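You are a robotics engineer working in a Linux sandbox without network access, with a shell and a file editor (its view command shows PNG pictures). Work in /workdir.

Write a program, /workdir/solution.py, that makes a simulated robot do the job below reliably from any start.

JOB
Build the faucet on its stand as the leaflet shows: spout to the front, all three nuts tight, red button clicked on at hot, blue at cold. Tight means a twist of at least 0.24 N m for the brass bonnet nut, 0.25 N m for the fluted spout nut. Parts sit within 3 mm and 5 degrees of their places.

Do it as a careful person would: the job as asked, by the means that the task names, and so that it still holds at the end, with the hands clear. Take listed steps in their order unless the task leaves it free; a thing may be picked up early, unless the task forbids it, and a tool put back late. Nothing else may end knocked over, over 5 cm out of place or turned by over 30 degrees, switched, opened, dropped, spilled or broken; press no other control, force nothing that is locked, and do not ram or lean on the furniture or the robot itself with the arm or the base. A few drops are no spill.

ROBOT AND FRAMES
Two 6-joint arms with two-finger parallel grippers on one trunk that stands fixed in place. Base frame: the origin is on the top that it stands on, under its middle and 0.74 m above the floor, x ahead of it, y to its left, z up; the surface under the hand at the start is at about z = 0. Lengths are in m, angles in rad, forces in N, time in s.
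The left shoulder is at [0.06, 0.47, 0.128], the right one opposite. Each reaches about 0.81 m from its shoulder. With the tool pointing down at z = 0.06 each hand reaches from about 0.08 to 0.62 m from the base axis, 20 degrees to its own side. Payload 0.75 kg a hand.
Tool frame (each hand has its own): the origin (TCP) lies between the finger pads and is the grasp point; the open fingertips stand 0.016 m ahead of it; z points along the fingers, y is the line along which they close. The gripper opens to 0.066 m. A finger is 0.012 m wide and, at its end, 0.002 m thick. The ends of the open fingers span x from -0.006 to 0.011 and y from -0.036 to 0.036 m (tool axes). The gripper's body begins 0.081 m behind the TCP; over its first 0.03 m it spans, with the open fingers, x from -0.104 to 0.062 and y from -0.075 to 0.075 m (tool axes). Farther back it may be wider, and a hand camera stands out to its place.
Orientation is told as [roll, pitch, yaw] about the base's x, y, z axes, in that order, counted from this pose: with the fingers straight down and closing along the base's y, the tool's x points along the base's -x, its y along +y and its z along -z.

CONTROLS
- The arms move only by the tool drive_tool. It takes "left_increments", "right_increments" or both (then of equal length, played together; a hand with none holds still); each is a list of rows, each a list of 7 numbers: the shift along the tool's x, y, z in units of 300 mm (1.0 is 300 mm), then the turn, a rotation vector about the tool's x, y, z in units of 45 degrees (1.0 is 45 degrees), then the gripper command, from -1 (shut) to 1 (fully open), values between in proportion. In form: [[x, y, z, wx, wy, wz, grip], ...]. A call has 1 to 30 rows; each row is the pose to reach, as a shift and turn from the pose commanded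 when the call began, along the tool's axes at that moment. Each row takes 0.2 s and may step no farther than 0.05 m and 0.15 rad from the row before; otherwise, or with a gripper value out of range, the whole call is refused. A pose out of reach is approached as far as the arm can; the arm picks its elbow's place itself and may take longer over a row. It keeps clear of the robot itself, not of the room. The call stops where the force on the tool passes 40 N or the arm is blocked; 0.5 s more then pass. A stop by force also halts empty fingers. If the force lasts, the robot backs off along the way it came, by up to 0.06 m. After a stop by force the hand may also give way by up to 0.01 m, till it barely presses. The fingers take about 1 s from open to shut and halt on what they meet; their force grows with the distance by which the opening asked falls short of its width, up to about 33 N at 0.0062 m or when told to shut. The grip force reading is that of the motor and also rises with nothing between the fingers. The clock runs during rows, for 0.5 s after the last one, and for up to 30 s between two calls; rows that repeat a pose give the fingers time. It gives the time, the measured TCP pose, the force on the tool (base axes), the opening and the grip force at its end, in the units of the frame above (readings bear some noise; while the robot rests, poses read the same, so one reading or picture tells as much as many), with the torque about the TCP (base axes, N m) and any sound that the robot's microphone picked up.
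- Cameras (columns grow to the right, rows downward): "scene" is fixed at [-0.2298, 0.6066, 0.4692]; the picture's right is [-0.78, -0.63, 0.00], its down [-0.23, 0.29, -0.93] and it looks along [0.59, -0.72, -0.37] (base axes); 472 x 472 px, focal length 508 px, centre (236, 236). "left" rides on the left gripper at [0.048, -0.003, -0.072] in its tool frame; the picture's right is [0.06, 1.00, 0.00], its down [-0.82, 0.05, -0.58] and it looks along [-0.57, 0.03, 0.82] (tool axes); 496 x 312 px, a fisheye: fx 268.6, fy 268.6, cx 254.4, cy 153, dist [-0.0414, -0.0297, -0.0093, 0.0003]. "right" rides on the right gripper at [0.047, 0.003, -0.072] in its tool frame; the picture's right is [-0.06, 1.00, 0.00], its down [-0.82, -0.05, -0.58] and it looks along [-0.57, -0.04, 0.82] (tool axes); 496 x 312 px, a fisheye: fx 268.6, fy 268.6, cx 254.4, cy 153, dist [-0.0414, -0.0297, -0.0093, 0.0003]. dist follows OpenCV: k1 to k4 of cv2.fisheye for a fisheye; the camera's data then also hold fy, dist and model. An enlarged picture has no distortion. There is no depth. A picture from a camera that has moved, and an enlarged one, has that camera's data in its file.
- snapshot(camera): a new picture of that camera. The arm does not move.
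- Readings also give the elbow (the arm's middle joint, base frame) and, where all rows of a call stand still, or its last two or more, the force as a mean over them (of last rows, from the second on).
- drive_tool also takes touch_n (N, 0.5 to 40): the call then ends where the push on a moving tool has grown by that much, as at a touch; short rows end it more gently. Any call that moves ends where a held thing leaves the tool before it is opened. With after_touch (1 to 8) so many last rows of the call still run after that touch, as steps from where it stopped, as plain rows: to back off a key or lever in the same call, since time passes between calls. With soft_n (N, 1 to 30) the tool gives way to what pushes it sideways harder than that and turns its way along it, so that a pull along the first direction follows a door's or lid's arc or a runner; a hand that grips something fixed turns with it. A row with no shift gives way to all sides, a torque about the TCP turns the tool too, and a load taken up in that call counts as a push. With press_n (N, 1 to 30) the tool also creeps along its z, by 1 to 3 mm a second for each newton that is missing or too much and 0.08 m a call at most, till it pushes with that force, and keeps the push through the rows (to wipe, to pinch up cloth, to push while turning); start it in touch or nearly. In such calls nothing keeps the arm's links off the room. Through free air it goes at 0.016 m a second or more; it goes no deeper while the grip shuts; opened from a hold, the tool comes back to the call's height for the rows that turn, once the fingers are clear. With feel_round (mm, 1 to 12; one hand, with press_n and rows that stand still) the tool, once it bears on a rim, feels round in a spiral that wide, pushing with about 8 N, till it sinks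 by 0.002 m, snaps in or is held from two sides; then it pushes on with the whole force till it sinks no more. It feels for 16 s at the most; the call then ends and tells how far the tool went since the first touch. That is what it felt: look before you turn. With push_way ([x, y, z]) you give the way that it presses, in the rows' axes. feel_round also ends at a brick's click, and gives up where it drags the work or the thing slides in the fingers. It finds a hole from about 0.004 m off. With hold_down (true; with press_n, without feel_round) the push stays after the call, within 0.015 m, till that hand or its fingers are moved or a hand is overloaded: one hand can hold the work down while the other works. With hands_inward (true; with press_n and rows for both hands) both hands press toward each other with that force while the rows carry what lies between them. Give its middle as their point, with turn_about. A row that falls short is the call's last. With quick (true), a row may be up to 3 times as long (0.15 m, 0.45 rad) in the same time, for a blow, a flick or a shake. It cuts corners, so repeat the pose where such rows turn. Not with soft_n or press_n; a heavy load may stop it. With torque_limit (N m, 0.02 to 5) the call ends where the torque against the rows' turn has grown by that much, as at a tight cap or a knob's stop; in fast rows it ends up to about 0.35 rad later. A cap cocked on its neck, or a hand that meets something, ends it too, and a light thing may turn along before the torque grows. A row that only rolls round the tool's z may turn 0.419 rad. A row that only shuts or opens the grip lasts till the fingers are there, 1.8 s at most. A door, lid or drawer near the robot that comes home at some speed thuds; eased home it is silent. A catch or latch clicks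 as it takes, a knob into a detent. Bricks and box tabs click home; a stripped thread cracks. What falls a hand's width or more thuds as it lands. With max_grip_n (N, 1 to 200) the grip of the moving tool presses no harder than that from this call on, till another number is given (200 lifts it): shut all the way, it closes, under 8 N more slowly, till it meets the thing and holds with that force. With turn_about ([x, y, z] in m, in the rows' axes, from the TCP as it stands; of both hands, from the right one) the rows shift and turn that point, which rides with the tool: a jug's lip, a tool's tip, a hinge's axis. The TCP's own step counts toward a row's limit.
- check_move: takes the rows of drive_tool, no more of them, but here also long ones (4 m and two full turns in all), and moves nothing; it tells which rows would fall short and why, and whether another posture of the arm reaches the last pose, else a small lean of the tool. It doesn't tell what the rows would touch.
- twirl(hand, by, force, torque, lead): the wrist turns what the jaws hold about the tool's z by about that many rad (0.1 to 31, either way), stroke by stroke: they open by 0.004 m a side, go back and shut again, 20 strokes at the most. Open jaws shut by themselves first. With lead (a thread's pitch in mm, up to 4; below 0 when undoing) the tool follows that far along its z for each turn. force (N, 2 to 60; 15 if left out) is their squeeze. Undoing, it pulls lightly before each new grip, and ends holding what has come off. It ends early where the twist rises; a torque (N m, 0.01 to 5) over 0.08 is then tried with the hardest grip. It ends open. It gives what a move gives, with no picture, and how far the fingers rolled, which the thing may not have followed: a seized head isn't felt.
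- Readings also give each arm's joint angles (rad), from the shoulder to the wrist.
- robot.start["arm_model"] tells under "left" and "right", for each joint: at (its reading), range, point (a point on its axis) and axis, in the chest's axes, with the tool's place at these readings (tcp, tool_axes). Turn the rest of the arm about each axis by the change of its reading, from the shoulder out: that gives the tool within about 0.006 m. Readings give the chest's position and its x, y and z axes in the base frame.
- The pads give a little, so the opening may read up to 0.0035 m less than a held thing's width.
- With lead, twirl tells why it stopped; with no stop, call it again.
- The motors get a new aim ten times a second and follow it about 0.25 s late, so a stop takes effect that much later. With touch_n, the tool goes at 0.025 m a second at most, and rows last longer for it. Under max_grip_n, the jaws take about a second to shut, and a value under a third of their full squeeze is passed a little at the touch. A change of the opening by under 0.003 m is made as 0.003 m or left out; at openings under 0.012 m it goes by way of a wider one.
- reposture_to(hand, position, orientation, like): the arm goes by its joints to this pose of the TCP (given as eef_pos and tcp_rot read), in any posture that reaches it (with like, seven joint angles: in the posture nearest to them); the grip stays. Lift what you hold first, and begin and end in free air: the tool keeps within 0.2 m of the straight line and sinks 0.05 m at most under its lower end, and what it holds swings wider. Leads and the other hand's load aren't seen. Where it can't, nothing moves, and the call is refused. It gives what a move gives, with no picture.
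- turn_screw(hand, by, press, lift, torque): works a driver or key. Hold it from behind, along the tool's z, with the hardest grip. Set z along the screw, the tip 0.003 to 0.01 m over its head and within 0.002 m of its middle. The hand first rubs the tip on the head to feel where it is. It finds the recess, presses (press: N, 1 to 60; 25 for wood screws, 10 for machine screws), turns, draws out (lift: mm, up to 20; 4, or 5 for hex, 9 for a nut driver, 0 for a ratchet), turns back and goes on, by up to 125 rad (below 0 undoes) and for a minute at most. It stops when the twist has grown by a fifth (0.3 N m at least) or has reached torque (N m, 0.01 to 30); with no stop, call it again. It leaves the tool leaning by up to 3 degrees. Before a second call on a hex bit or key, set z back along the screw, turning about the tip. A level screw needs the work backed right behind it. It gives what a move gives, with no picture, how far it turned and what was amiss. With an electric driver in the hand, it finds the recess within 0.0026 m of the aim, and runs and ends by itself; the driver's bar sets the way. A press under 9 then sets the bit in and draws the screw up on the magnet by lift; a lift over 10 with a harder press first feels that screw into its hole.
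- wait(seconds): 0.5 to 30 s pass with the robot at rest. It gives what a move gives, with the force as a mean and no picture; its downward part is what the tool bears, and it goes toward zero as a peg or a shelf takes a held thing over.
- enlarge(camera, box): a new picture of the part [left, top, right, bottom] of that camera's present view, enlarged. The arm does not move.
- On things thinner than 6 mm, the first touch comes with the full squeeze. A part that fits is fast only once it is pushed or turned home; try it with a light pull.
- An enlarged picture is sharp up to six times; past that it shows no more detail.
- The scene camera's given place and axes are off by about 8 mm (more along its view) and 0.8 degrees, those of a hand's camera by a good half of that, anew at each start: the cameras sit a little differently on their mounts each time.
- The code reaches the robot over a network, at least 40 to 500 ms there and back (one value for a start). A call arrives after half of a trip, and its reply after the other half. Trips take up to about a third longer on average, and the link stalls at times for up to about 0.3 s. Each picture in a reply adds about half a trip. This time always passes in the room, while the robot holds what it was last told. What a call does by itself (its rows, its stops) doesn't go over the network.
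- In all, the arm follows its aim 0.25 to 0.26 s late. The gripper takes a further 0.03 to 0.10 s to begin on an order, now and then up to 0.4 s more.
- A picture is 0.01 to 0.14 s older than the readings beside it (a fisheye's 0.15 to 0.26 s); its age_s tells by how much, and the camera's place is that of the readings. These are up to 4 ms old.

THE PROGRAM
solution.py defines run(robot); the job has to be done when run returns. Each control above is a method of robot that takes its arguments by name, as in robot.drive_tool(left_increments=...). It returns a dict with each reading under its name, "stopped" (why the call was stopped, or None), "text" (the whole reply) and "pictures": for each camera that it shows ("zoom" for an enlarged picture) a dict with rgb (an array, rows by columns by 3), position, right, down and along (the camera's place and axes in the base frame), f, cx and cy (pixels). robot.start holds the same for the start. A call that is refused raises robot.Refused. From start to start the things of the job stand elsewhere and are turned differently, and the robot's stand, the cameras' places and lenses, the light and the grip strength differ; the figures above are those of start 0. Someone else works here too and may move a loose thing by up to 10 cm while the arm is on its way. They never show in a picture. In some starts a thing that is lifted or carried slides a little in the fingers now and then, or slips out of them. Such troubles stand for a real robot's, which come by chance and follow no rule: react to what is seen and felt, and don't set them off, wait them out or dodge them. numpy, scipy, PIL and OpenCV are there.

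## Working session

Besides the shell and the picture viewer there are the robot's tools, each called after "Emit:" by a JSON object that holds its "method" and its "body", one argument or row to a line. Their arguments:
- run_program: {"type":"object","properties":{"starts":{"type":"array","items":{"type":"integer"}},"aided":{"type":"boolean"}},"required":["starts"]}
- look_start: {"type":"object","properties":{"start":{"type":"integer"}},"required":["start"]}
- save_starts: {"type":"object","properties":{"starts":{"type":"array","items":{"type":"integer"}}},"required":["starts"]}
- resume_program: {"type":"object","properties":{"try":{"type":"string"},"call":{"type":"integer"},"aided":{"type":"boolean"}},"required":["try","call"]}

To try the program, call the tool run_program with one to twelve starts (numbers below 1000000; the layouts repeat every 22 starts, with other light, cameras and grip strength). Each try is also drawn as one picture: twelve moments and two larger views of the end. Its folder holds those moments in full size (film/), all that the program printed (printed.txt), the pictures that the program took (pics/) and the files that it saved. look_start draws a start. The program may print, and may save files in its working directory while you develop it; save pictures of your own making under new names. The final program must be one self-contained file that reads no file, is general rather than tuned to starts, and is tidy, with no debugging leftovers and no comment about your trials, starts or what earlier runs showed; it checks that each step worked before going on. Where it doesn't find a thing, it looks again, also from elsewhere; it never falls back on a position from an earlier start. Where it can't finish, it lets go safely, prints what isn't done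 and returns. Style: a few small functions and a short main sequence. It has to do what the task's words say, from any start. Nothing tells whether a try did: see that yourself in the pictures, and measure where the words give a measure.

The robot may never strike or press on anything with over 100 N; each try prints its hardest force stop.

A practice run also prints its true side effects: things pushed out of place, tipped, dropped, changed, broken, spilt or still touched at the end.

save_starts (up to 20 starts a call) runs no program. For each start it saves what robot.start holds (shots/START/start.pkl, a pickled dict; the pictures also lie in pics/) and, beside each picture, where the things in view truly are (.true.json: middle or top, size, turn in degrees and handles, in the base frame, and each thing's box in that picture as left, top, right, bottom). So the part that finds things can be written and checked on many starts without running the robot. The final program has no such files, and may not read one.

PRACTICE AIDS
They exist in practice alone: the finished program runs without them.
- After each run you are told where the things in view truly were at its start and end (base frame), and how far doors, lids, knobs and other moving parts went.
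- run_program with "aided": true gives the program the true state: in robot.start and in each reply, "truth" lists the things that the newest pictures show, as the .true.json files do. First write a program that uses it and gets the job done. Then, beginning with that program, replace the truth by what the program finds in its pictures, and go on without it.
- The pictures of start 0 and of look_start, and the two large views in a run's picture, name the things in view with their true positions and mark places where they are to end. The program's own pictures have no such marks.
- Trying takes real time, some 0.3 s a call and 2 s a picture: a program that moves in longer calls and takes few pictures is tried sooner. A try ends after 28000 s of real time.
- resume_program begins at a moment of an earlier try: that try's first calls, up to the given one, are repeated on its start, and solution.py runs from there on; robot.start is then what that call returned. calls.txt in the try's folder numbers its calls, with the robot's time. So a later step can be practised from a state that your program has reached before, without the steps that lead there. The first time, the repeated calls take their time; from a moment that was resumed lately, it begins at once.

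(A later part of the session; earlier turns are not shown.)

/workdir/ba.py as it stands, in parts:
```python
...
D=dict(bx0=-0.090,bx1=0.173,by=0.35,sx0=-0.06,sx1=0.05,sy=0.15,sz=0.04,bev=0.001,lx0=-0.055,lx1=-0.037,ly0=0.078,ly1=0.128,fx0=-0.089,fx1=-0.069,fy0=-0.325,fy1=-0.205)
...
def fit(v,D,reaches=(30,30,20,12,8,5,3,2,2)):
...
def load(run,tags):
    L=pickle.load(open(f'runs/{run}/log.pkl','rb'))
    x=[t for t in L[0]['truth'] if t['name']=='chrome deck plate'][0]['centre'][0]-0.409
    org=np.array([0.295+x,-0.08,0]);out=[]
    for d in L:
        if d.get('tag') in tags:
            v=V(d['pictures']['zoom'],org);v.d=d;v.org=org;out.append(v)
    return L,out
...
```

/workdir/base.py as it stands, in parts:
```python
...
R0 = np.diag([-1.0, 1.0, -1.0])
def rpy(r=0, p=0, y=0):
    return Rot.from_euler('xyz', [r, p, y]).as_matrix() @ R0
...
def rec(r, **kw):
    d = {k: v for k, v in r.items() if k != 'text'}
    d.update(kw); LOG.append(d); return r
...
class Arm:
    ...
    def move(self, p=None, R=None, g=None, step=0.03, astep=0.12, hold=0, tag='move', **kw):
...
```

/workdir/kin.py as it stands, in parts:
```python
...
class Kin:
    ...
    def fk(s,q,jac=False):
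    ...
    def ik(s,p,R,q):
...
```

```bash
cd /workdir; cat > km.py <<'EOF'
from ba import *
import ba
from kin import Kin,J
from base import rpy
D.update(pickle.load(open('D.pkl','rb')))
out={}
for run in ('006_start19','006_start9'):
    L,W=load(run,['wide','wide0','wstep0','wstep2'])
    rows=[]
    for i,v in enumerate(W):
        q=fit(v,D,(30,30,20,12,8,5,3,2,2) )
        s=v.d['side'];rd=v.d['read']
        rows.append(dict(side=s,tag=v.d['tag'],p=v.p+v.org+[0.0025,0,0],R=v.R,p0=v.p0+v.org,R0=v.R0,tp=np.array(rd[s+'_eef_pos']),tR=rpy(*rd[s+'_tcp_rot']),q=np.array(rd[s+'_joint angles'])[J],n=q[1],cp=v.d['cp'],cR=v.d['cR'],F=rd[s+'_wrist_force'],M=rd[s+'_moment']))
    out[run]=(L[0],rows)
pickle.dump(out,open('km.pkl','wb'))
EOF
python3 km.py; cat > km2.py <<'EOF'
import pickle,numpy as np
from kin import *
from scipy.optimize import least_squares
np.set_printoptions(precision=2,suppress=True,linewidth=200)
out=pickle.load(open('km.pkl','rb'))
for run,(st,rows) in out.items():
  for side in ('right','left'):
    K=Kin(st,side);Rw=[r for r in rows if r['side']==side and r['n']>125]
    # camera on tool (nominal)
    Rc=Rot.from_matrix([r['tR'].T@r['R0'] for r in Rw]).mean().as_matrix();pc=np.mean([r['tR'].T@(r['p0']-r['tp']) for r in Rw],0)
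    for r in Rw:
        R=r['R0']@Rc.T;r['qm']=K.ik(r['p0']-R@pc,R,r['q']);r['qc']=K.ik(r['cp'],r['cR'],r['q'])
    W=[r for r in Rw if r['tag'] in('wide','wide0')]
    def pred(x,r):
        p,R=K.fk(r['qm']+x[:6]);return p+R@(pc+x[6:9]),R@Rot.from_rotvec(x[9:12]).as_matrix()@Rc
    def res(x,W):
        o=[]
        for r in W:
            p,R=pred(x,r);o.append(np.r_[(r['p']-p)*1000,Rot.from_matrix(r['R']@R.T).as_rotvec()*200])
        return np.array(o)
    s=least_squares(lambda x:np.r_[res(x,W).ravel(),x[6:9]*100,x[9:12]*50,x[:6]],np.zeros(12),loss='soft_l1')
    print(run,side,'dq deg',np.degrees(s.x[:6]),'cam',s.x[6:9]*1000,np.degrees(s.x[9:]),'rms',res(s.x,W).std(0))
    if run=='006_start19' and side=='right':
      for r in Rw[:-14]:
        p,R=r['p'],r['R']@Rc.T@Rot.from_rotvec(-s.x[9:12]).as_matrix()
        qt=K.ik(p-R@(pc+s.x[6:9]),R,r['q'])
        print(r['tag'][-5:],res(s.x,[r])[0],'qt-qm',(qt-r['qm']-s.x[:6])*1000,'qc-qm',((r['qc']-r['qm'])*1000).round())
EOF
python3 km2.py
```

```text
006_start19 right dq deg [-1.5  -0.11 -0.48  2.97 -0.65 -0.46] cam [ 3.18 -2.88  2.99] [-0.25  0.    0.03] rms [0.73 0.43 0.43 0.31 0.19 0.09]
wide [-0.74 -0.32  0.12 -0.21 -0.33 -0.01] qt-qm [ 1.81 -2.27  2.31 -2.02 -0.1   1.9 ] qc-qm [ 1. 11.  3.  1. -1.  0.]
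wide [-0.45  0.61  0.3  -0.24  0.04  0.07] qt-qm [ 1.87  1.28 -2.87 -0.64  2.54  1.66] qc-qm [ -1.  12. -16.   2.  12.  -3.]
wide [-0.9   0.1   0.31 -0.22  0.04 -0.07] qt-qm [ 1.86 -1.39  1.13 -0.64  1.11  2.34] qc-qm [-2. 13.  3.  0. -2. -4.]
wide [-0.71 -0.25  0.34 -0.19 -0.17 -0.02] qt-qm [ 1.51 -2.12  1.58 -1.27  0.77  1.9 ] qc-qm [  3. -22.  -3.   2.   5.   7.]
wide [-0.37 -0.35  0.34 -0.11  0.03 -0.1 ] qt-qm [ 0.18 -1.57  1.27 -0.24  0.79  0.76] qc-qm [ -7.  10.  -6.  -1.  -2. -11.]
wide [-0.32 -0.16  0.11 -0.3  -0.2   0.02] qt-qm [ 1.08 -0.86  0.39 -1.74  0.99  1.23] qc-qm [  6. -18.   2.   0.   8.   9.]
wide [ 0.06  0.78 -0.01 -0.25  0.08  0.1 ] qt-qm [ 1.63  2.5  -3.09 -0.66  1.69  1.26] qc-qm [-1.  8. -2. -1.  5. -1.]
wide [-0.47 -0.37  0.43 -0.03  0.07 -0.  ] qt-qm [ 0.09 -2.05  1.26  0.14  1.15  0.14] qc-qm [-1. 11.  7. -2. -6. -4.]
wide [-0.25 -0.45  0.04  0.03 -0.12 -0.03] qt-qm [-0.16 -1.88  2.05 -0.36 -0.67  0.06] qc-qm [  9. -21.   5.  -2.  -4.  15.]
wide [ 0.04 -0.8   0.22 -0.11 -0.02 -0.15] qt-qm [-1.49 -1.61  1.41 -0.49  0.54 -0.59] qc-qm [ -6.  17. -13.  -4.   3.  -6.]
wide [ 0.85 -0.02 -0.3  -0.25 -0.02  0.08] qt-qm [-1.56  2.53 -1.42 -0.96 -0.24 -1.89] qc-qm [  2. -15.   4.  -3.   4.  11.]
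wide [ 0.74  0.41 -0.06  0.03  0.09  0.06] qt-qm [-0.33  2.91 -2.91  0.4   0.32 -0.64] qc-qm [ -3.  15. -12.  -2.   4.   0.]
wide [-0.1  -0.33  0.25  0.16  0.1   0.02] qt-qm [-1.03 -1.07  0.34  1.    0.78 -1.34] qc-qm [ 1. 14.  3. -4. -1. -1.]
wide [ 0.65 -0.1  -0.17  0.12  0.2   0.08] qt-qm [-2.22  1.87 -1.07  1.21 -0.28 -3.  ] qc-qm [  6. -16.   5.  -5.   0.   9.]
wide [ 0.33 -0.91  0.19  0.07 -0.1  -0.15] qt-qm [-2.95 -1.04  0.46  0.06  0.11 -2.19] qc-qm [ 1. 12. -7. -9. -0. -1.]
wide [ 1.2  -0.69 -1.28  0.84 -0.28  0.11] qt-qm [-6.73  2.07  2.63  3.59 -7.07 -8.03] qc-qm [ 12. -13.  -0.  -9.  10.  18.]
wide [ 1.52  0.5  -0.79  0.58  0.26  0.04] qt-qm [-1.26  5.77 -2.47  3.23 -2.76 -1.97] qc-qm [  8.  16. -11. -11.  -4.  11.]
wide [ 1.03  0.24 -0.11  0.38  0.37 -0.06] qt-qm [-1.38  4.12 -3.59  2.45  0.79 -1.67] qc-qm [  6.  12.   1. -11.  -3.   9.]
wide [ 1.41 -0.27 -0.46  0.43  0.29  0.03] qt-qm [-4.62  5.16 -2.04  2.75 -2.19 -5.66] qc-qm [ 13. -17.   9.  -9.  -0.  24.]
wide [ 0.63 -0.25 -0.57  0.41 -0.31 -0.13] qt-qm [-2.23  1.29  0.4   1.66 -3.65 -2.2 ] qc-qm [  3.  13. -10.  -9.   1.   5.]
wide0 [-0.36 -0.14  0.35 -0.19 -0.07  0.15] qt-qm [ 0.88 -1.09  0.06 -0.96  1.48  0.43] qc-qm [ 1. 14. -8. -1.  3.  3.]
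step0 [-0.68 -0.01  0.25 -0.21 -0.06  0.09] qt-qm [ 1.74 -1.43  0.81 -1.04  1.11  1.61] qc-qm [-1. 12. -8. -1.  3.  2.]
step0 [-0.62  0.04  0.2  -0.24 -0.    0.09] qt-qm [ 1.67 -1.01  0.52 -0.92  1.28  1.51] qc-qm [-2. 13. -8. -1.  3. -0.]
step0 [-0.25  0.11  0.19 -0.16  0.03  0.14] qt-qm [ 0.94 -0.04 -0.58 -0.48  1.3   0.44] qc-qm [-4. 13. -7. -1.  3. -3.]
step0 [-1.15  0.2   0.1  -0.34  0.2   0.21] qt-qm [ 2.94 -1.16  1.22 -0.54  1.73  2.12] qc-qm [-2. 13. -8. -1.  4. -1.]
step0 [-0.48  0.18  0.3  -0.19  0.04  0.08] qt-qm [ 1.54 -0.48 -0.42 -0.6   1.65  1.35] qc-qm [ -3.  14. -11.  -1.   4.  -2.]
step0 [-0.36  0.12  0.42 -0.2   0.13  0.12] qt-qm [ 1.06 -0.25 -1.03 -0.26  2.42  0.66] qc-qm [ -4.  13. -10.  -1.   5.  -3.]
step0 [-0.39  0.09  0.47 -0.11  0.12  0.06] qt-qm [ 0.95 -0.62 -0.73  0.    2.15  0.75] qc-qm [ -4.  14. -11.  -1.   4.  -3.]
step0 [-0.18  0.12  0.5  -0.15  0.18  0.08] qt-qm [ 0.57  0.05 -1.63  0.09  2.7   0.3 ] qc-qm [-2. 12. -7. -1.  4. -1.]
step0 [-0.27  0.18  0.49 -0.17  0.19  0.08] qt-qm [ 0.89  0.06 -1.59  0.03  2.78  0.62] qc-qm [ 1.  9. -4. -1.  3.  1.]
step0 [-0.27  0.19  0.56 -0.16  0.15  0.09] qt-qm [ 0.95 -0.04 -1.74 -0.09  2.84  0.65] qc-qm [ 2.  7. -1. -1.  2.  3.]
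step0 [-0.27  0.24  0.53 -0.18  0.16  0.09] qt-qm [ 1.05  0.14 -1.87 -0.12  2.92  0.8 ] qc-qm [ 4.  5.  1. -1.  2.  5.]
step0 [-0.17 -0.12  0.47 -0.15  0.06  0.06] qt-qm [ 0.24 -0.67 -0.74 -0.33  2.14  0.12] qc-qm [ 2.  0.  3. -1.  1.  4.]
step0 [-0.32 -0.01  0.43 -0.21  0.08  0.07] qt-qm [ 0.79 -0.56 -0.72 -0.49  2.32  0.67] qc-qm [ 2. -4.  5. -1. -0.  4.]
step0 [-0.16 -0.03  0.5  -0.17  0.02  0.06] qt-qm [ 0.48 -0.5  -1.09 -0.56  2.25  0.44] qc-qm [ 1. -8.  6. -1. -1.  3.]
step0 [-0.4  -0.06  0.36 -0.14  0.02  0.13] qt-qm [ 0.9  -0.95 -0.04 -0.46  1.55  0.43] qc-qm [  1. -12.   8.  -0.  -2.   3.]
step0 [-0.54  0.09  0.32 -0.19 -0.03  0.12] qt-qm [ 1.59 -0.91 -0.02 -0.81  1.47  1.26] qc-qm [  4. -15.   7.  -0.  -3.   6.]
step0 [-0.54  0.    0.27 -0.18 -0.12  0.11] qt-qm [ 1.51 -1.21  0.46 -1.09  0.96  1.32] qc-qm [  4. -20.   5.  -0.  -4.   5.]
step0 [-0.64 -0.22  0.2  -0.2  -0.11  0.06] qt-qm [ 1.33 -1.88  1.54 -1.15  0.63  1.35] qc-qm [  4. -22.   7.  -0.  -5.   6.]
step0 [-0.78  0.06  0.15 -0.19 -0.14  0.08] qt-qm [ 2.17 -1.54  1.23 -1.21  0.42  2.1 ] qc-qm [  3. -22.   6.  -0.  -5.   5.]
step0 [-0.51 -0.07  0.12 -0.28 -0.12  0.13] qt-qm [ 1.49 -1.02  0.72 -1.46  0.87  1.27] qc-qm [  2. -22.   6.  -0.  -3.   4.]
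step0 [-0.67 -0.12  0.14 -0.27 -0.19  0.14] qt-qm [ 1.82 -1.62  1.32 -1.7   0.6   1.59] qc-qm [ -2. -17.   0.  -0.  -2.  -0.]
step0 [-0.66 -0.16  0.13 -0.29 -0.1   0.15] qt-qm [ 1.61 -1.48  1.26 -1.39  0.92  1.27] qc-qm [ -6. -13.  -5.  -0.  -1.  -5.]
step0 [-0.96 -0.05  0.1  -0.43  0.03  0.13] qt-qm [ 2.43 -1.46  1.47 -1.4   1.57  2.21] qc-qm [-3. -9. -8. -0.  1. -3.]
step0 [-0.67  0.28  0.13 -0.26 -0.06  0.08] qt-qm [ 2.33 -0.55  0.15 -1.19  1.03  2.29] qc-qm [-2. -3. -9.  0.  1. -2.]
step0 [-0.45  0.    0.24 -0.23 -0.12  0.11] qt-qm [ 1.41 -0.95  0.21 -1.28  1.11  1.23] qc-qm [-3.  1. -8. -0.  2. -2.]
step0 [-0.49 -0.03  0.3  -0.25 -0.04  0.1 ] qt-qm [ 1.33 -0.99  0.13 -1.06  1.58  1.15] qc-qm [-2.  5. -9. -0.  3. -1.]
step2 [-0.51  0.03  0.29 -0.14  0.01  0.15] qt-qm [ 1.32 -0.94  0.15 -0.47  1.29  0.75] qc-qm [ 2.  7. -7.  1.  2.  4.]
step2 [-0.53 -0.07  0.09 -0.19 -0.01  0.12] qt-qm [ 1.22 -1.03  0.93 -0.71  0.72  0.81] qc-qm [ 2.  6. -5.  0.  1.  4.]
step2 [-0.56  0.01  0.24 -0.21 -0.02  0.13] qt-qm [ 1.51 -1.01  0.38 -0.88  1.27  1.12] qc-qm [ 1.  5. -7.  0.  2.  4.]
step2 [-0.87 -0.36 -1.04 -0.34  0.06  0.07] qt-qm [ 1.45 -1.28  5.15 -0.97 -2.46  1.18] qc-qm [ 1.  3. -6.  0.  1.  4.]
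step2 [-0.28 -0.03  0.28 -0.23 -0.08  0.14] qt-qm [ 0.95 -0.58 -0.33 -1.11  1.43  0.6 ] qc-qm [  1.   2. -10.   0.   4.   3.]
step2 [-0.51 -0.13  0.06 -0.21 -0.05  0.07] qt-qm [ 1.14 -1.17  1.15 -0.97  0.56  1.04] qc-qm [ 1.  0. -8.  0.  5.  4.]
step2 [-0.38  0.01  0.13 -0.17 -0.07  0.13] qt-qm [ 1.14 -0.67  0.29 -0.89  0.75  0.74] qc-qm [  1.  -1. -11.   1.   5.   3.]
step2 [-0.39  0.01  0.19 -0.18 -0.06  0.12] qt-qm [ 1.15 -0.71  0.17 -0.88  0.96  0.81] qc-qm [ 1. -0. -7.  1.  2.  3.]
step2 [-0.33  0.01  0.16 -0.17 -0.05  0.12] qt-qm [ 1.   -0.55  0.06 -0.8   0.89  0.62] qc-qm [ 0.  1. -4.  1. -2.  3.]
step2 [-0.43 -0.08  0.34 -0.15 -0.06  0.14] qt-qm [ 1.03 -1.13  0.16 -0.75  1.28  0.55] qc-qm [ 0.  1. -1.  1. -3.  3.]
step2 [-0.59  0.08  0.48 -0.16 -0.06  0.08] qt-qm [ 1.65 -1.23 -0.2  -0.86  1.73  1.51] qc-qm [ 1.  2.  1.  1. -2.  4.]
step2 [-0.46  0.23  0.48 -0.23 -0.04  0.04] qt-qm [ 1.72 -0.5  -1.07 -1.01  2.18  1.84] qc-qm [ 1.  4.  2.  0. -1.  4.]
006_start19 left dq deg [-1.4  -0.29  0.29  2.94 -1.2   2.36] cam [ 0.63 -2.18 -1.99] [0.32 0.16 0.02] rms [0.72 2.43 0.29 0.27 0.25 0.11]
006_start9 right dq deg [-1.23 -0.21 -0.62  2.16 -0.19  1.44] cam [0.37 3.61 1.78] [ 0.32 -0.09 -0.04] rms [1.15 0.6  0.41 0.15 0.3  0.14]
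006_start9 left dq deg [-0.86  0.5  -0.76  1.52 -0.3   3.34] cam [ 0.   -2.5  -2.86] [0.57 0.06 0.02] rms [0.78 0.55 0.94 0.47 0.46 0.15]
```

```bash
cd /workdir; cat > st.py <<'EOF'
import pickle,numpy as np
from kin import *
from base import rpy
from scipy.optimize import least_squares
np.set_printoptions(precision=2,suppress=True,linewidth=200)
for run in ('006_start19','006_start9'):
  L=pickle.load(open(f'runs/{run}/log.pkl','rb'));st=L[0]
  for side in ['right','left']:
    K=Kin(st,side);rows=[]
    ps,Rs=np.array(st[side+'_eef_pos']),rpy(*st[side+'_tcp_rot'])
    for d in L[1:]:
        if d.get('side')!=side or 'box' in d: continue
        q=np.array(d[side+'_joint angles'])[J];pm=np.array(d[side+'_eef_pos']);Rm=rpy(*d[side+'_tcp_rot'])
        qm=K.ik(pm,Rm,q);_,_,Jm=K.fk(qm,True)
        tau=Jm.T@np.r_[d[side+'_wrist_force'],d[side+'_moment']]
        rows.append((d['cp'],d['cR'],pm,Rm,Jm,tau,qm))
    def dev(x):
        E=Rot.from_rotvec(x[3:6]).as_matrix()
        return np.array([np.linalg.solve(Jm,np.r_[ps+x[:3]+E@(cp-ps)-pm,Rot.from_matrix(E@cR@Rm.T).as_rotvec()]) for cp,cR,pm,Rm,Jm,tau,qm in rows])
    T=np.array([r[5] for r in rows])
    s=least_squares(lambda x:((dev(x)+T*x[6:12]+x[12:18]*[0,1,1,0,1,0])*1000).ravel(),np.r_[np.zeros(6),np.ones(6)*0.01,np.zeros(6)],loss='soft_l1')
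    print(run,side,'start rot',st[side+'_tcp_rot'],'off',s.x[:6]*1000,'k',1/s.x[6:12],'bias',s.x[12:]*1000,'rms',s.fun.reshape(-1,6).std(0))
    print('   band',np.percentile(dev(s.x)*1000,[3,97],axis=0).ravel(),'tau',np.percentile(T,[3,97],axis=0).ravel())
EOF
python3 st.py
cat base.py > solution.py; cat >> solution.py <<'EOF'

def run(robot):
    rec(robot.start, tag='start')
    a = Arm(robot, 'right')
    def show(t, r): print(t, r['time'], (np.array(r['right_eef_pos']) - a.p).round(4) * 1000, r['right_tcp_rot'], r['right_wrist_force'], r['right_width'], r['right_grasp_force'], r['stopped'])
    a.move([0.36, -0.2, 0.2], rpy())
    show('mv', a.move([0.30, -0.2, 0.2], rpy()))
    for k in range(5): show('wait', robot.wait(seconds=1 + k))
    a.move([0.36, -0.2, 0.2], rpy())
    show('mv', a.move([0.30, -0.2, 0.2], rpy()))
    for k in range(5): show('rows', a.move(hold=4))
    show('mv', a.move([0.30, -0.2, 0.15], rpy()))
    for g in (0.5, 0, -1, 1): show('grip', a.move(g=g))
    show('slow', a.move([0.30, -0.2, 0.17], rpy(), step=0.002))
    show('slow', a.move([0.30, -0.2, 0.15], rpy(), step=0.002))
    show('touch', a.move([0.30, -0.2, 0.13], rpy(), step=0.005, touch_n=10))
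    r = robot.reposture_to(hand='right', position=[0.3, -0.25, 0.2], orientation=[0, 0, 0]); a.p = np.array([0.3, -0.25, 0.2]); show('repo', r)
    print(r['text'])
    r = robot.check_move(right_increments=[[-1, 0, 0, 0, 0, 0, 1]]); print(r['text'])
EOF
```

```text
006_start19 right start rot [-0.009, 0.005, 0.0] off [-1.25 -1.33 -0.27 10.82 -9.24  2.07] k [ 199.75  577.63  432.91 1731.57 -727.23   14.03] bias [457.     7.14 -10.51   0.    16.19   0.  ] rms [ 2.3  10.03  2.83  2.16  3.81  3.8 ]
   band [ -5.07 -30.95   0.9   -5.93 -23.4   -7.24   4.17   5.07  19.65   3.24  -9.67   7.93] tau [-0.44 -1.35 -3.57 -0.24 -2.28 -0.05  0.41  1.6   3.55  0.26  1.92  0.06]
006_start19 left start rot [0.01, 0.005, -0.001] off [ -2.05   2.17   7.31 -20.12 -14.28  -0.79] k [  208.82  -646.25   473.35 -1861.23  -556.2     12.02] bias [281.07  24.32  -2.51   0.     9.61   0.  ] rms [2.55 9.91 2.87 2.52 3.91 3.15]
   band [ -5.55 -40.3   -6.57  -6.76 -16.93  -6.52   5.5   -4.56  12.8    2.58  -0.16   6.17] tau [-0.47 -1.13 -3.93 -0.21 -2.33 -0.04  0.49  2.02  4.07  0.26  2.26  0.05]
006_start9 right start rot [-0.007, 0.005, 0.0] off [-0.06 -0.61  6.46 13.03 -9.44  1.63] k [  166.04 -1713.19   478.33 -1490.13  -617.26    11.25] bias [-118.76    9.47   13.97   -0.     -6.06    0.  ] rms [ 2.42 10.37  2.92  2.03  3.43  3.23]
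   band [ -4.68 -34.03 -26.01  -2.52  -1.87  -9.06   5.     2.98  -4.11   4.56  13.16   5.68] tau [-0.44 -1.36 -3.99 -0.23 -2.51 -0.05  0.43  1.73  4.39  0.19  2.36  0.05]
006_start9 left start rot [0.011, 0.007, -0.002] off [ -0.13   0.71   3.1  -11.28  -5.68   0.04] k [  162.39  -459.92   421.02 -1283.24  -508.96    18.28] bias [-340.83   12.5     1.15   -0.      7.05    0.  ] rms [ 2.11 10.22  3.25  2.01  3.44  3.21]
   band [ -4.79 -30.62 -14.1   -5.91 -14.5   -6.12   4.62   9.36  10.82   2.22   1.77   6.65] tau [-0.44 -1.36 -4.27 -0.2  -2.74 -0.06  0.57  2.46  4.74  0.27  2.66  0.06]
```

Emit:
{"method": "run_program", "body": {
  "starts": [19]
}}

```text
start 19: the program ran to its end; ended at 46 s after 24 calls; force stops 0; side effects: none; picture: runs/007_start19/film.png
truly, at the start (base frame, m): chrome deck plate middle [0.409, -0.08, 0.019], turned -90.0 degrees; valve cartridge middle [0.246, 0.115, 0.047], turned -90.0 degrees; fiber gasket middle [0.246, 0.172, 0.022], turned -90.0 degrees; chrome dome middle [0.301, 0.144, 0.031], turned -14.0 degrees; cross handle middle [0.329, 0.218, 0.022], turned -90.0 degrees; spout seal ring middle [0.44, -0.325, 0.022], turned -90.0 degrees; valve cartridge middle [0.246, -0.275, 0.047], turned -90.0 degrees; fiber gasket middle [0.246, -0.332, 0.022], turned -90.0 degrees; chrome dome middle [0.316, -0.288, 0.031], turned -90.0 degrees; cross handle middle [0.308, -0.406, 0.022], turned 97.0 degrees; spout seal ring middle [0.44, -0.395, 0.022], turned -90.0 degrees; swing spout middle [0.439, 0.169, 0.045], turned -180.0 degrees; spray diverter middle [0.384, -0.33, 0.03], turned -90.0 degrees; brass bonnet nut middle [0.252, 0.235, 0.023], turned -90.0 degrees; red index button middle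 [0.382, 0.185, 0.019], turned -90.0 degrees; brass bonnet nut middle [0.236, -0.379, 0.023], turned 15.0 degrees
truly, at the end (base frame, m): chrome deck plate middle [0.409, -0.08, 0.019], turned -90.0 degrees; valve cartridge middle [0.246, 0.115, 0.047], turned -90.0 degrees; fiber gasket middle [0.246, 0.172, 0.022], turned -90.0 degrees; chrome dome middle [0.301, 0.144, 0.031], turned -14.0 degrees; cross handle middle [0.329, 0.218, 0.022], turned -90.0 degrees; spout seal ring middle [0.44, -0.325, 0.022], turned -90.0 degrees; valve cartridge middle [0.246, -0.275, 0.047], turned -90.0 degrees; fiber gasket middle [0.246, -0.332, 0.022], turned -90.0 degrees; chrome dome middle [0.316, -0.288, 0.031], turned -90.0 degrees; cross handle middle [0.308, -0.406, 0.022], turned 97.0 degrees; spout seal ring middle [0.44, -0.395, 0.022], turned -90.0 degrees; swing spout middle [0.439, 0.169, 0.045], turned -180.0 degrees; spray diverter middle [0.384, -0.33, 0.03], turned -90.0 degrees; brass bonnet nut middle [0.252, 0.235, 0.023], turned -90.0 degrees; red index button middle [0.382, 0.185, 0.019], turned -90.0 degrees; brass bonnet nut middle [0.236, -0.379, 0.023], turned 15.0 degrees
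.002] [8.8, 7.9, 1.3] 0.0661 0.2 None
wait 6.7 [ 2.2  0.8 -7.3] [-0.012, 0.014, 0.002] [6.9, 6.6, 1.4] 0.0661 0.1 None
wait 10.4 [ 1.9  0.7 -7.1] [-0.012, 0.012, 0.002] [5.5, 6.9, 0.8] 0.0661 0.1 None
wait 15.0 [ 1.5  0.4 -6.7] [-0.012, 0.012, 0.002] [6.3, 6.2, 0.9] 0.0661 0.0 None
wait 20.6 [ 1.2  0.2 -6.3] [-0.011, 0.01, 0.002] [4.7, 4.4, 1.2] 0.0661 0.0 None
mv 22.9 [ 2.8  2.1 -7.5] [-0.014, 0.014, 0.002] [9.4, 8.8, 2.7] 0.0661 0.1 None
rows 24.6 [ 2.3  1.6 -7.8] [-0.014, 0.014, 0.002] [7.8, 8.4, 2.1] 0.0661 0.2 None
rows 26.2 [ 2.   1.4 -7.8] [-0.014, 0.012, 0.002] [6.9, 6.8, 2.2] 0.0661 0.0 None
rows 27.9 [ 1.8  1.4 -7.7] [-0.014, 0.012, 0.002] [7.0, 7.3, 1.9] 0.0661 0.1 None
rows 29.5 [ 1.7  1.3 -7.6] [-0.012, 0.012, 0.002] [6.3, 7.0, 1.2] 0.0661 0.1 None
rows 31.1 [ 1.6  1.2 -7.4] [-0.012, 0.012, 0.002] [6.5, 6.1, 0.4] 0.0661 0.1 None
mv 32.2 [1.  0.6 5.2] [0.011, -0.009, 0.001] [-0.3, -0.3, 3.7] 0.0661 0.0 None
grip 33.2 [1.2 1.  4. ] [0.011, -0.01, 0.001] [1.8, 0.5, 3.1] 0.0501 0.0 None
grip 34.3 [1.1 0.9 3.7] [0.011, -0.009, 0.001] [-0.8, -2.1, 1.5] 0.033 0.0 None
grip 35.5 [1.  0.8 3.5] [0.011, -0.009, 0.001] [-2.2, -2.0, 0.7] 0.0 21.3 None
grip 37.2 [1.  0.6 3.2] [0.009, -0.009, 0.001] [0.0, 0.5, 4.2] 0.0661 0.0 None
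slow 40.0 [-0.2 -0.6 -5.9] [-0.007, 0.005, 0.001] [-1.1, -2.5, -5.2] 0.0661 0.0 None
slow 42.8 [-0.1  0.5  3.6] [0.007, -0.005, 0.002] [2.7, 2.8, 3.3] 0.0661 0.0 None
touch 44.3 [0.7 0.9 5.8] [0.012, -0.012, 0.002] [0.8, 0.2, 4.6] 0.0661 0.0 None
repo 45.4 [ -1.2   1.7 -14.9] [-0.028, 0.03, -0.003] [1.1, 2.7, -6.8] 0.0661 0.0 None
time: 45.4
left_eef_pos: [0.2797, 0.0776, 0.2889]
left_tcp_rot: [0.012, 0.005, -0.002]
left_wrist_force: [0.1, 0.1, 0.7]
left_moment: [-0.01, 0.01, -0.02]
left_width: 0.0661
left_grasp_force: 0.0
left_joint angles: [1.061, 0.405, 0.0, 0.796, 0.0, 1.955, 1.058]
left_elbow: [0.144, 0.319, 0.38]
right_eef_pos: [0.2988, -0.2483, 0.1851]
right_tcp_rot: [-0.028, 0.03, -0.003]
right_wrist_force: [1.1, 2.7, -6.8]
right_moment: [0.2, -0.11, 0.0]
right_width: 0.0661
right_grasp_force: 0.0
right_joint angles: [0.749, -0.072, 0.0, 1.799, 0.0, 1.456, 0.75]
right_elbow: [0.0881, -0.4439, 0.432]
chest position: [-0.0001, -0.0001, 0.1279]
chest axes: [[1.0, 0.0, 0.0], [0.0, 1.0, 0.0], [0.0, 0.0, 1.0]]
right hand would fall short: row 1 (row 1: the arm is stretched; short by 0.045 m and 0.0 rad; no clear posture reaches the last pose from here; it does with the tool turned by [0.367, -0.367, 0.0] rad about the base axes)
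```

```bash
cd /workdir; head -22 runs/007_start19/printed.txt
```

```text
mv 2.5 [ 3.8  0.9 -7.3] [-0.012, 0.014, 0.0] [7.6, 8.4, 2.9] 0.0661 0.1 None
wait 4.1 [ 2.4  1.  -7.5] [-0.014, 0.014, 0.002] [8.8, 7.9, 1.3] 0.0661 0.2 None
wait 6.7 [ 2.2  0.8 -7.3] [-0.012, 0.014, 0.002] [6.9, 6.6, 1.4] 0.0661 0.1 None
wait 10.4 [ 1.9  0.7 -7.1] [-0.012, 0.012, 0.002] [5.5, 6.9, 0.8] 0.0661 0.1 None
wait 15.0 [ 1.5  0.4 -6.7] [-0.012, 0.012, 0.002] [6.3, 6.2, 0.9] 0.0661 0.0 None
wait 20.6 [ 1.2  0.2 -6.3] [-0.011, 0.01, 0.002] [4.7, 4.4, 1.2] 0.0661 0.0 None
mv 22.9 [ 2.8  2.1 -7.5] [-0.014, 0.014, 0.002] [9.4, 8.8, 2.7] 0.0661 0.1 None
rows 24.6 [ 2.3  1.6 -7.8] [-0.014, 0.014, 0.002] [7.8, 8.4, 2.1] 0.0661 0.2 None
rows 26.2 [ 2.   1.4 -7.8] [-0.014, 0.012, 0.002] [6.9, 6.8, 2.2] 0.0661 0.0 None
rows 27.9 [ 1.8  1.4 -7.7] [-0.014, 0.012, 0.002] [7.0, 7.3, 1.9] 0.0661 0.1 None
rows 29.5 [ 1.7  1.3 -7.6] [-0.012, 0.012, 0.002] [6.3, 7.0, 1.2] 0.0661 0.1 None
rows 31.1 [ 1.6  1.2 -7.4] [-0.012, 0.012, 0.002] [6.5, 6.1, 0.4] 0.0661 0.1 None
mv 32.2 [1.  0.6 5.2] [0.011, -0.009, 0.001] [-0.3, -0.3, 3.7] 0.0661 0.0 None
grip 33.2 [1.2 1.  4. ] [0.011, -0.01, 0.001] [1.8, 0.5, 3.1] 0.0501 0.0 None
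grip 34.3 [1.1 0.9 3.7] [0.011, -0.009, 0.001] [-0.8, -2.1, 1.5] 0.033 0.0 None
grip 35.5 [1.  0.8 3.5] [0.011, -0.009, 0.001] [-2.2, -2.0, 0.7] 0.0 21.3 None
grip 37.2 [1.  0.6 3.2] [0.009, -0.009, 0.001] [0.0, 0.5, 4.2] 0.0661 0.0 None
slow 40.0 [-0.2 -0.6 -5.9] [-0.007, 0.005, 0.001] [-1.1, -2.5, -5.2] 0.0661 0.0 None
slow 42.8 [-0.1  0.5  3.6] [0.007, -0.005, 0.002] [2.7, 2.8, 3.3] 0.0661 0.0 None
touch 44.3 [0.7 0.9 5.8] [0.012, -0.012, 0.002] [0.8, 0.2, 4.6] 0.0661 0.0 None
repo 45.4 [ -1.2   1.7 -14.9] [-0.028, 0.03, -0.003] [1.1, 2.7, -6.8] 0.0661 0.0 None
time: 45.4
```

```bash
cd /workdir; cat > st.py <<'EOF'
import pickle,numpy as np
from kin import *
from base import rpy
from scipy.optimize import least_squares
np.set_printoptions(precision=2,suppress=True,linewidth=200)
for run in ('006_start19','006_start9'):
  L=pickle.load(open(f'runs/{run}/log.pkl','rb'));st=L[0]
  for side in ['right','left']:
    K=Kin(st,side);rows=[]
    ps,Rs=np.array(st[side+'_eef_pos']),rpy(*st[side+'_tcp_rot'])
    for d in L[1:]:
        if d.get('side')!=side or 'box' in d: continue
        q=np.array(d[side+'_joint angles'])[J];pm=np.array(d[side+'_eef_pos']);Rm=rpy(*d[side+'_tcp_rot'])
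        qm=K.ik(pm,Rm,q);_,_,Jm=K.fk(qm,True)
        rows.append((d['cp'],d['cR'],pm,Rm,Jm,np.array(d[side+'_wrist_force']),np.array(d[side+'_moment']),qm))
    def dev(x):
        E=Rot.from_rotvec(x[3:6]).as_matrix()
        return np.array([np.linalg.solve(Jm,np.r_[ps+x[:3]+E@(cp-ps)-pm,Rot.from_matrix(E@cR@Rm.T).as_rotvec()]) for cp,cR,pm,Rm,Jm,F,M,qm in rows])
    for l in (0.2,):
      T=np.array([r[4].T@np.r_[r[5],r[6]+np.cross(-l*r[3][:,2],r[5])] for r in rows])
      s=least_squares(lambda x:((dev(x)+T*x[6:12]+x[12:18]*[0,1,1,0,1,0])*1000).ravel(),np.r_[np.zeros(6),np.ones(6)*0.01,np.zeros(6)],loss='soft_l1')
      print(run,side,'start rot',st[side+'_tcp_rot'],'off',s.x[:6]*1000,'k',1/s.x[6:12],'bias',s.x[[13,14,16]]*1000,'rms',s.fun.reshape(-1,6).std(0))
      print('   band',np.percentile(dev(s.x)*1000,[3,97],axis=0).ravel(),'tau',np.percentile(T,[3,97],axis=0).ravel())
EOF
python3 st.py
```

```text
006_start19 right start rot [-0.009, 0.005, 0.0] off [-1.34 -1.46  3.32 11.05 -9.91  2.03] k [199.94 116.93 195.77  80.34  68.52  14.38] bias [11.16 -2.85  5.78] rms [2.31 2.73 2.56 2.03 2.54 3.81]
   band [ -5.05 -34.81  -7.29  -6.29 -12.55  -7.11   4.18   1.96  11.35   2.89   1.25   8.05] tau [-0.44 -1.6  -1.31 -0.09 -0.28 -0.05  0.41  2.54  1.6   0.1   0.27  0.06]
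006_start19 left start rot [0.01, 0.005, -0.001] off [ -2.05   2.19   7.17 -21.33 -15.44  -0.79] k [208.83 118.68 209.95  73.28  80.94  12.  ] bias [17.1  -5.   12.15] rms [2.55 2.83 2.73 2.4  2.88 3.14]
   band [ -5.56 -40.5   -5.43  -6.93 -19.37  -6.49   5.48  -4.85  13.8    2.47  -2.59   6.17] tau [-0.47 -1.41 -1.4  -0.09 -0.37 -0.05  0.49  2.63  1.76  0.07  0.38  0.05]
006_start9 right start rot [-0.007, 0.005, 0.0] off [-0.21 -0.74  7.79 12.76 -9.07  1.51] k [166.53 117.48 205.79 125.75  83.8   11.2 ] bias [ 11.72  16.36 -10.82] rms [2.43 2.97 2.86 2.01 2.59 3.23]
   band [ -4.65 -35.7  -28.37  -2.54   2.48  -8.94   5.01   1.36  -6.49   4.61  17.6    5.81] tau [-0.43 -1.66 -1.38 -0.08 -0.35 -0.05  0.43  2.66  1.86  0.07  0.35  0.05]
006_start9 left start rot [0.011, 0.007, -0.002] off [ -0.15   0.74   2.12 -12.49  -6.96   0.08] k [163.93 121.17 177.75  95.81  73.08  18.35] bias [ 5.35 -3.73 12.78] rms [2.12 3.09 3.23 1.88 2.87 3.2 ]
   band [ -4.79 -30.39 -10.28  -6.02 -19.82  -6.08   4.62   9.01  14.13   2.1   -3.37   6.66] tau [-0.44 -1.5  -1.54 -0.1  -0.35 -0.06  0.57  2.91  1.99  0.11  0.34  0.06]
```

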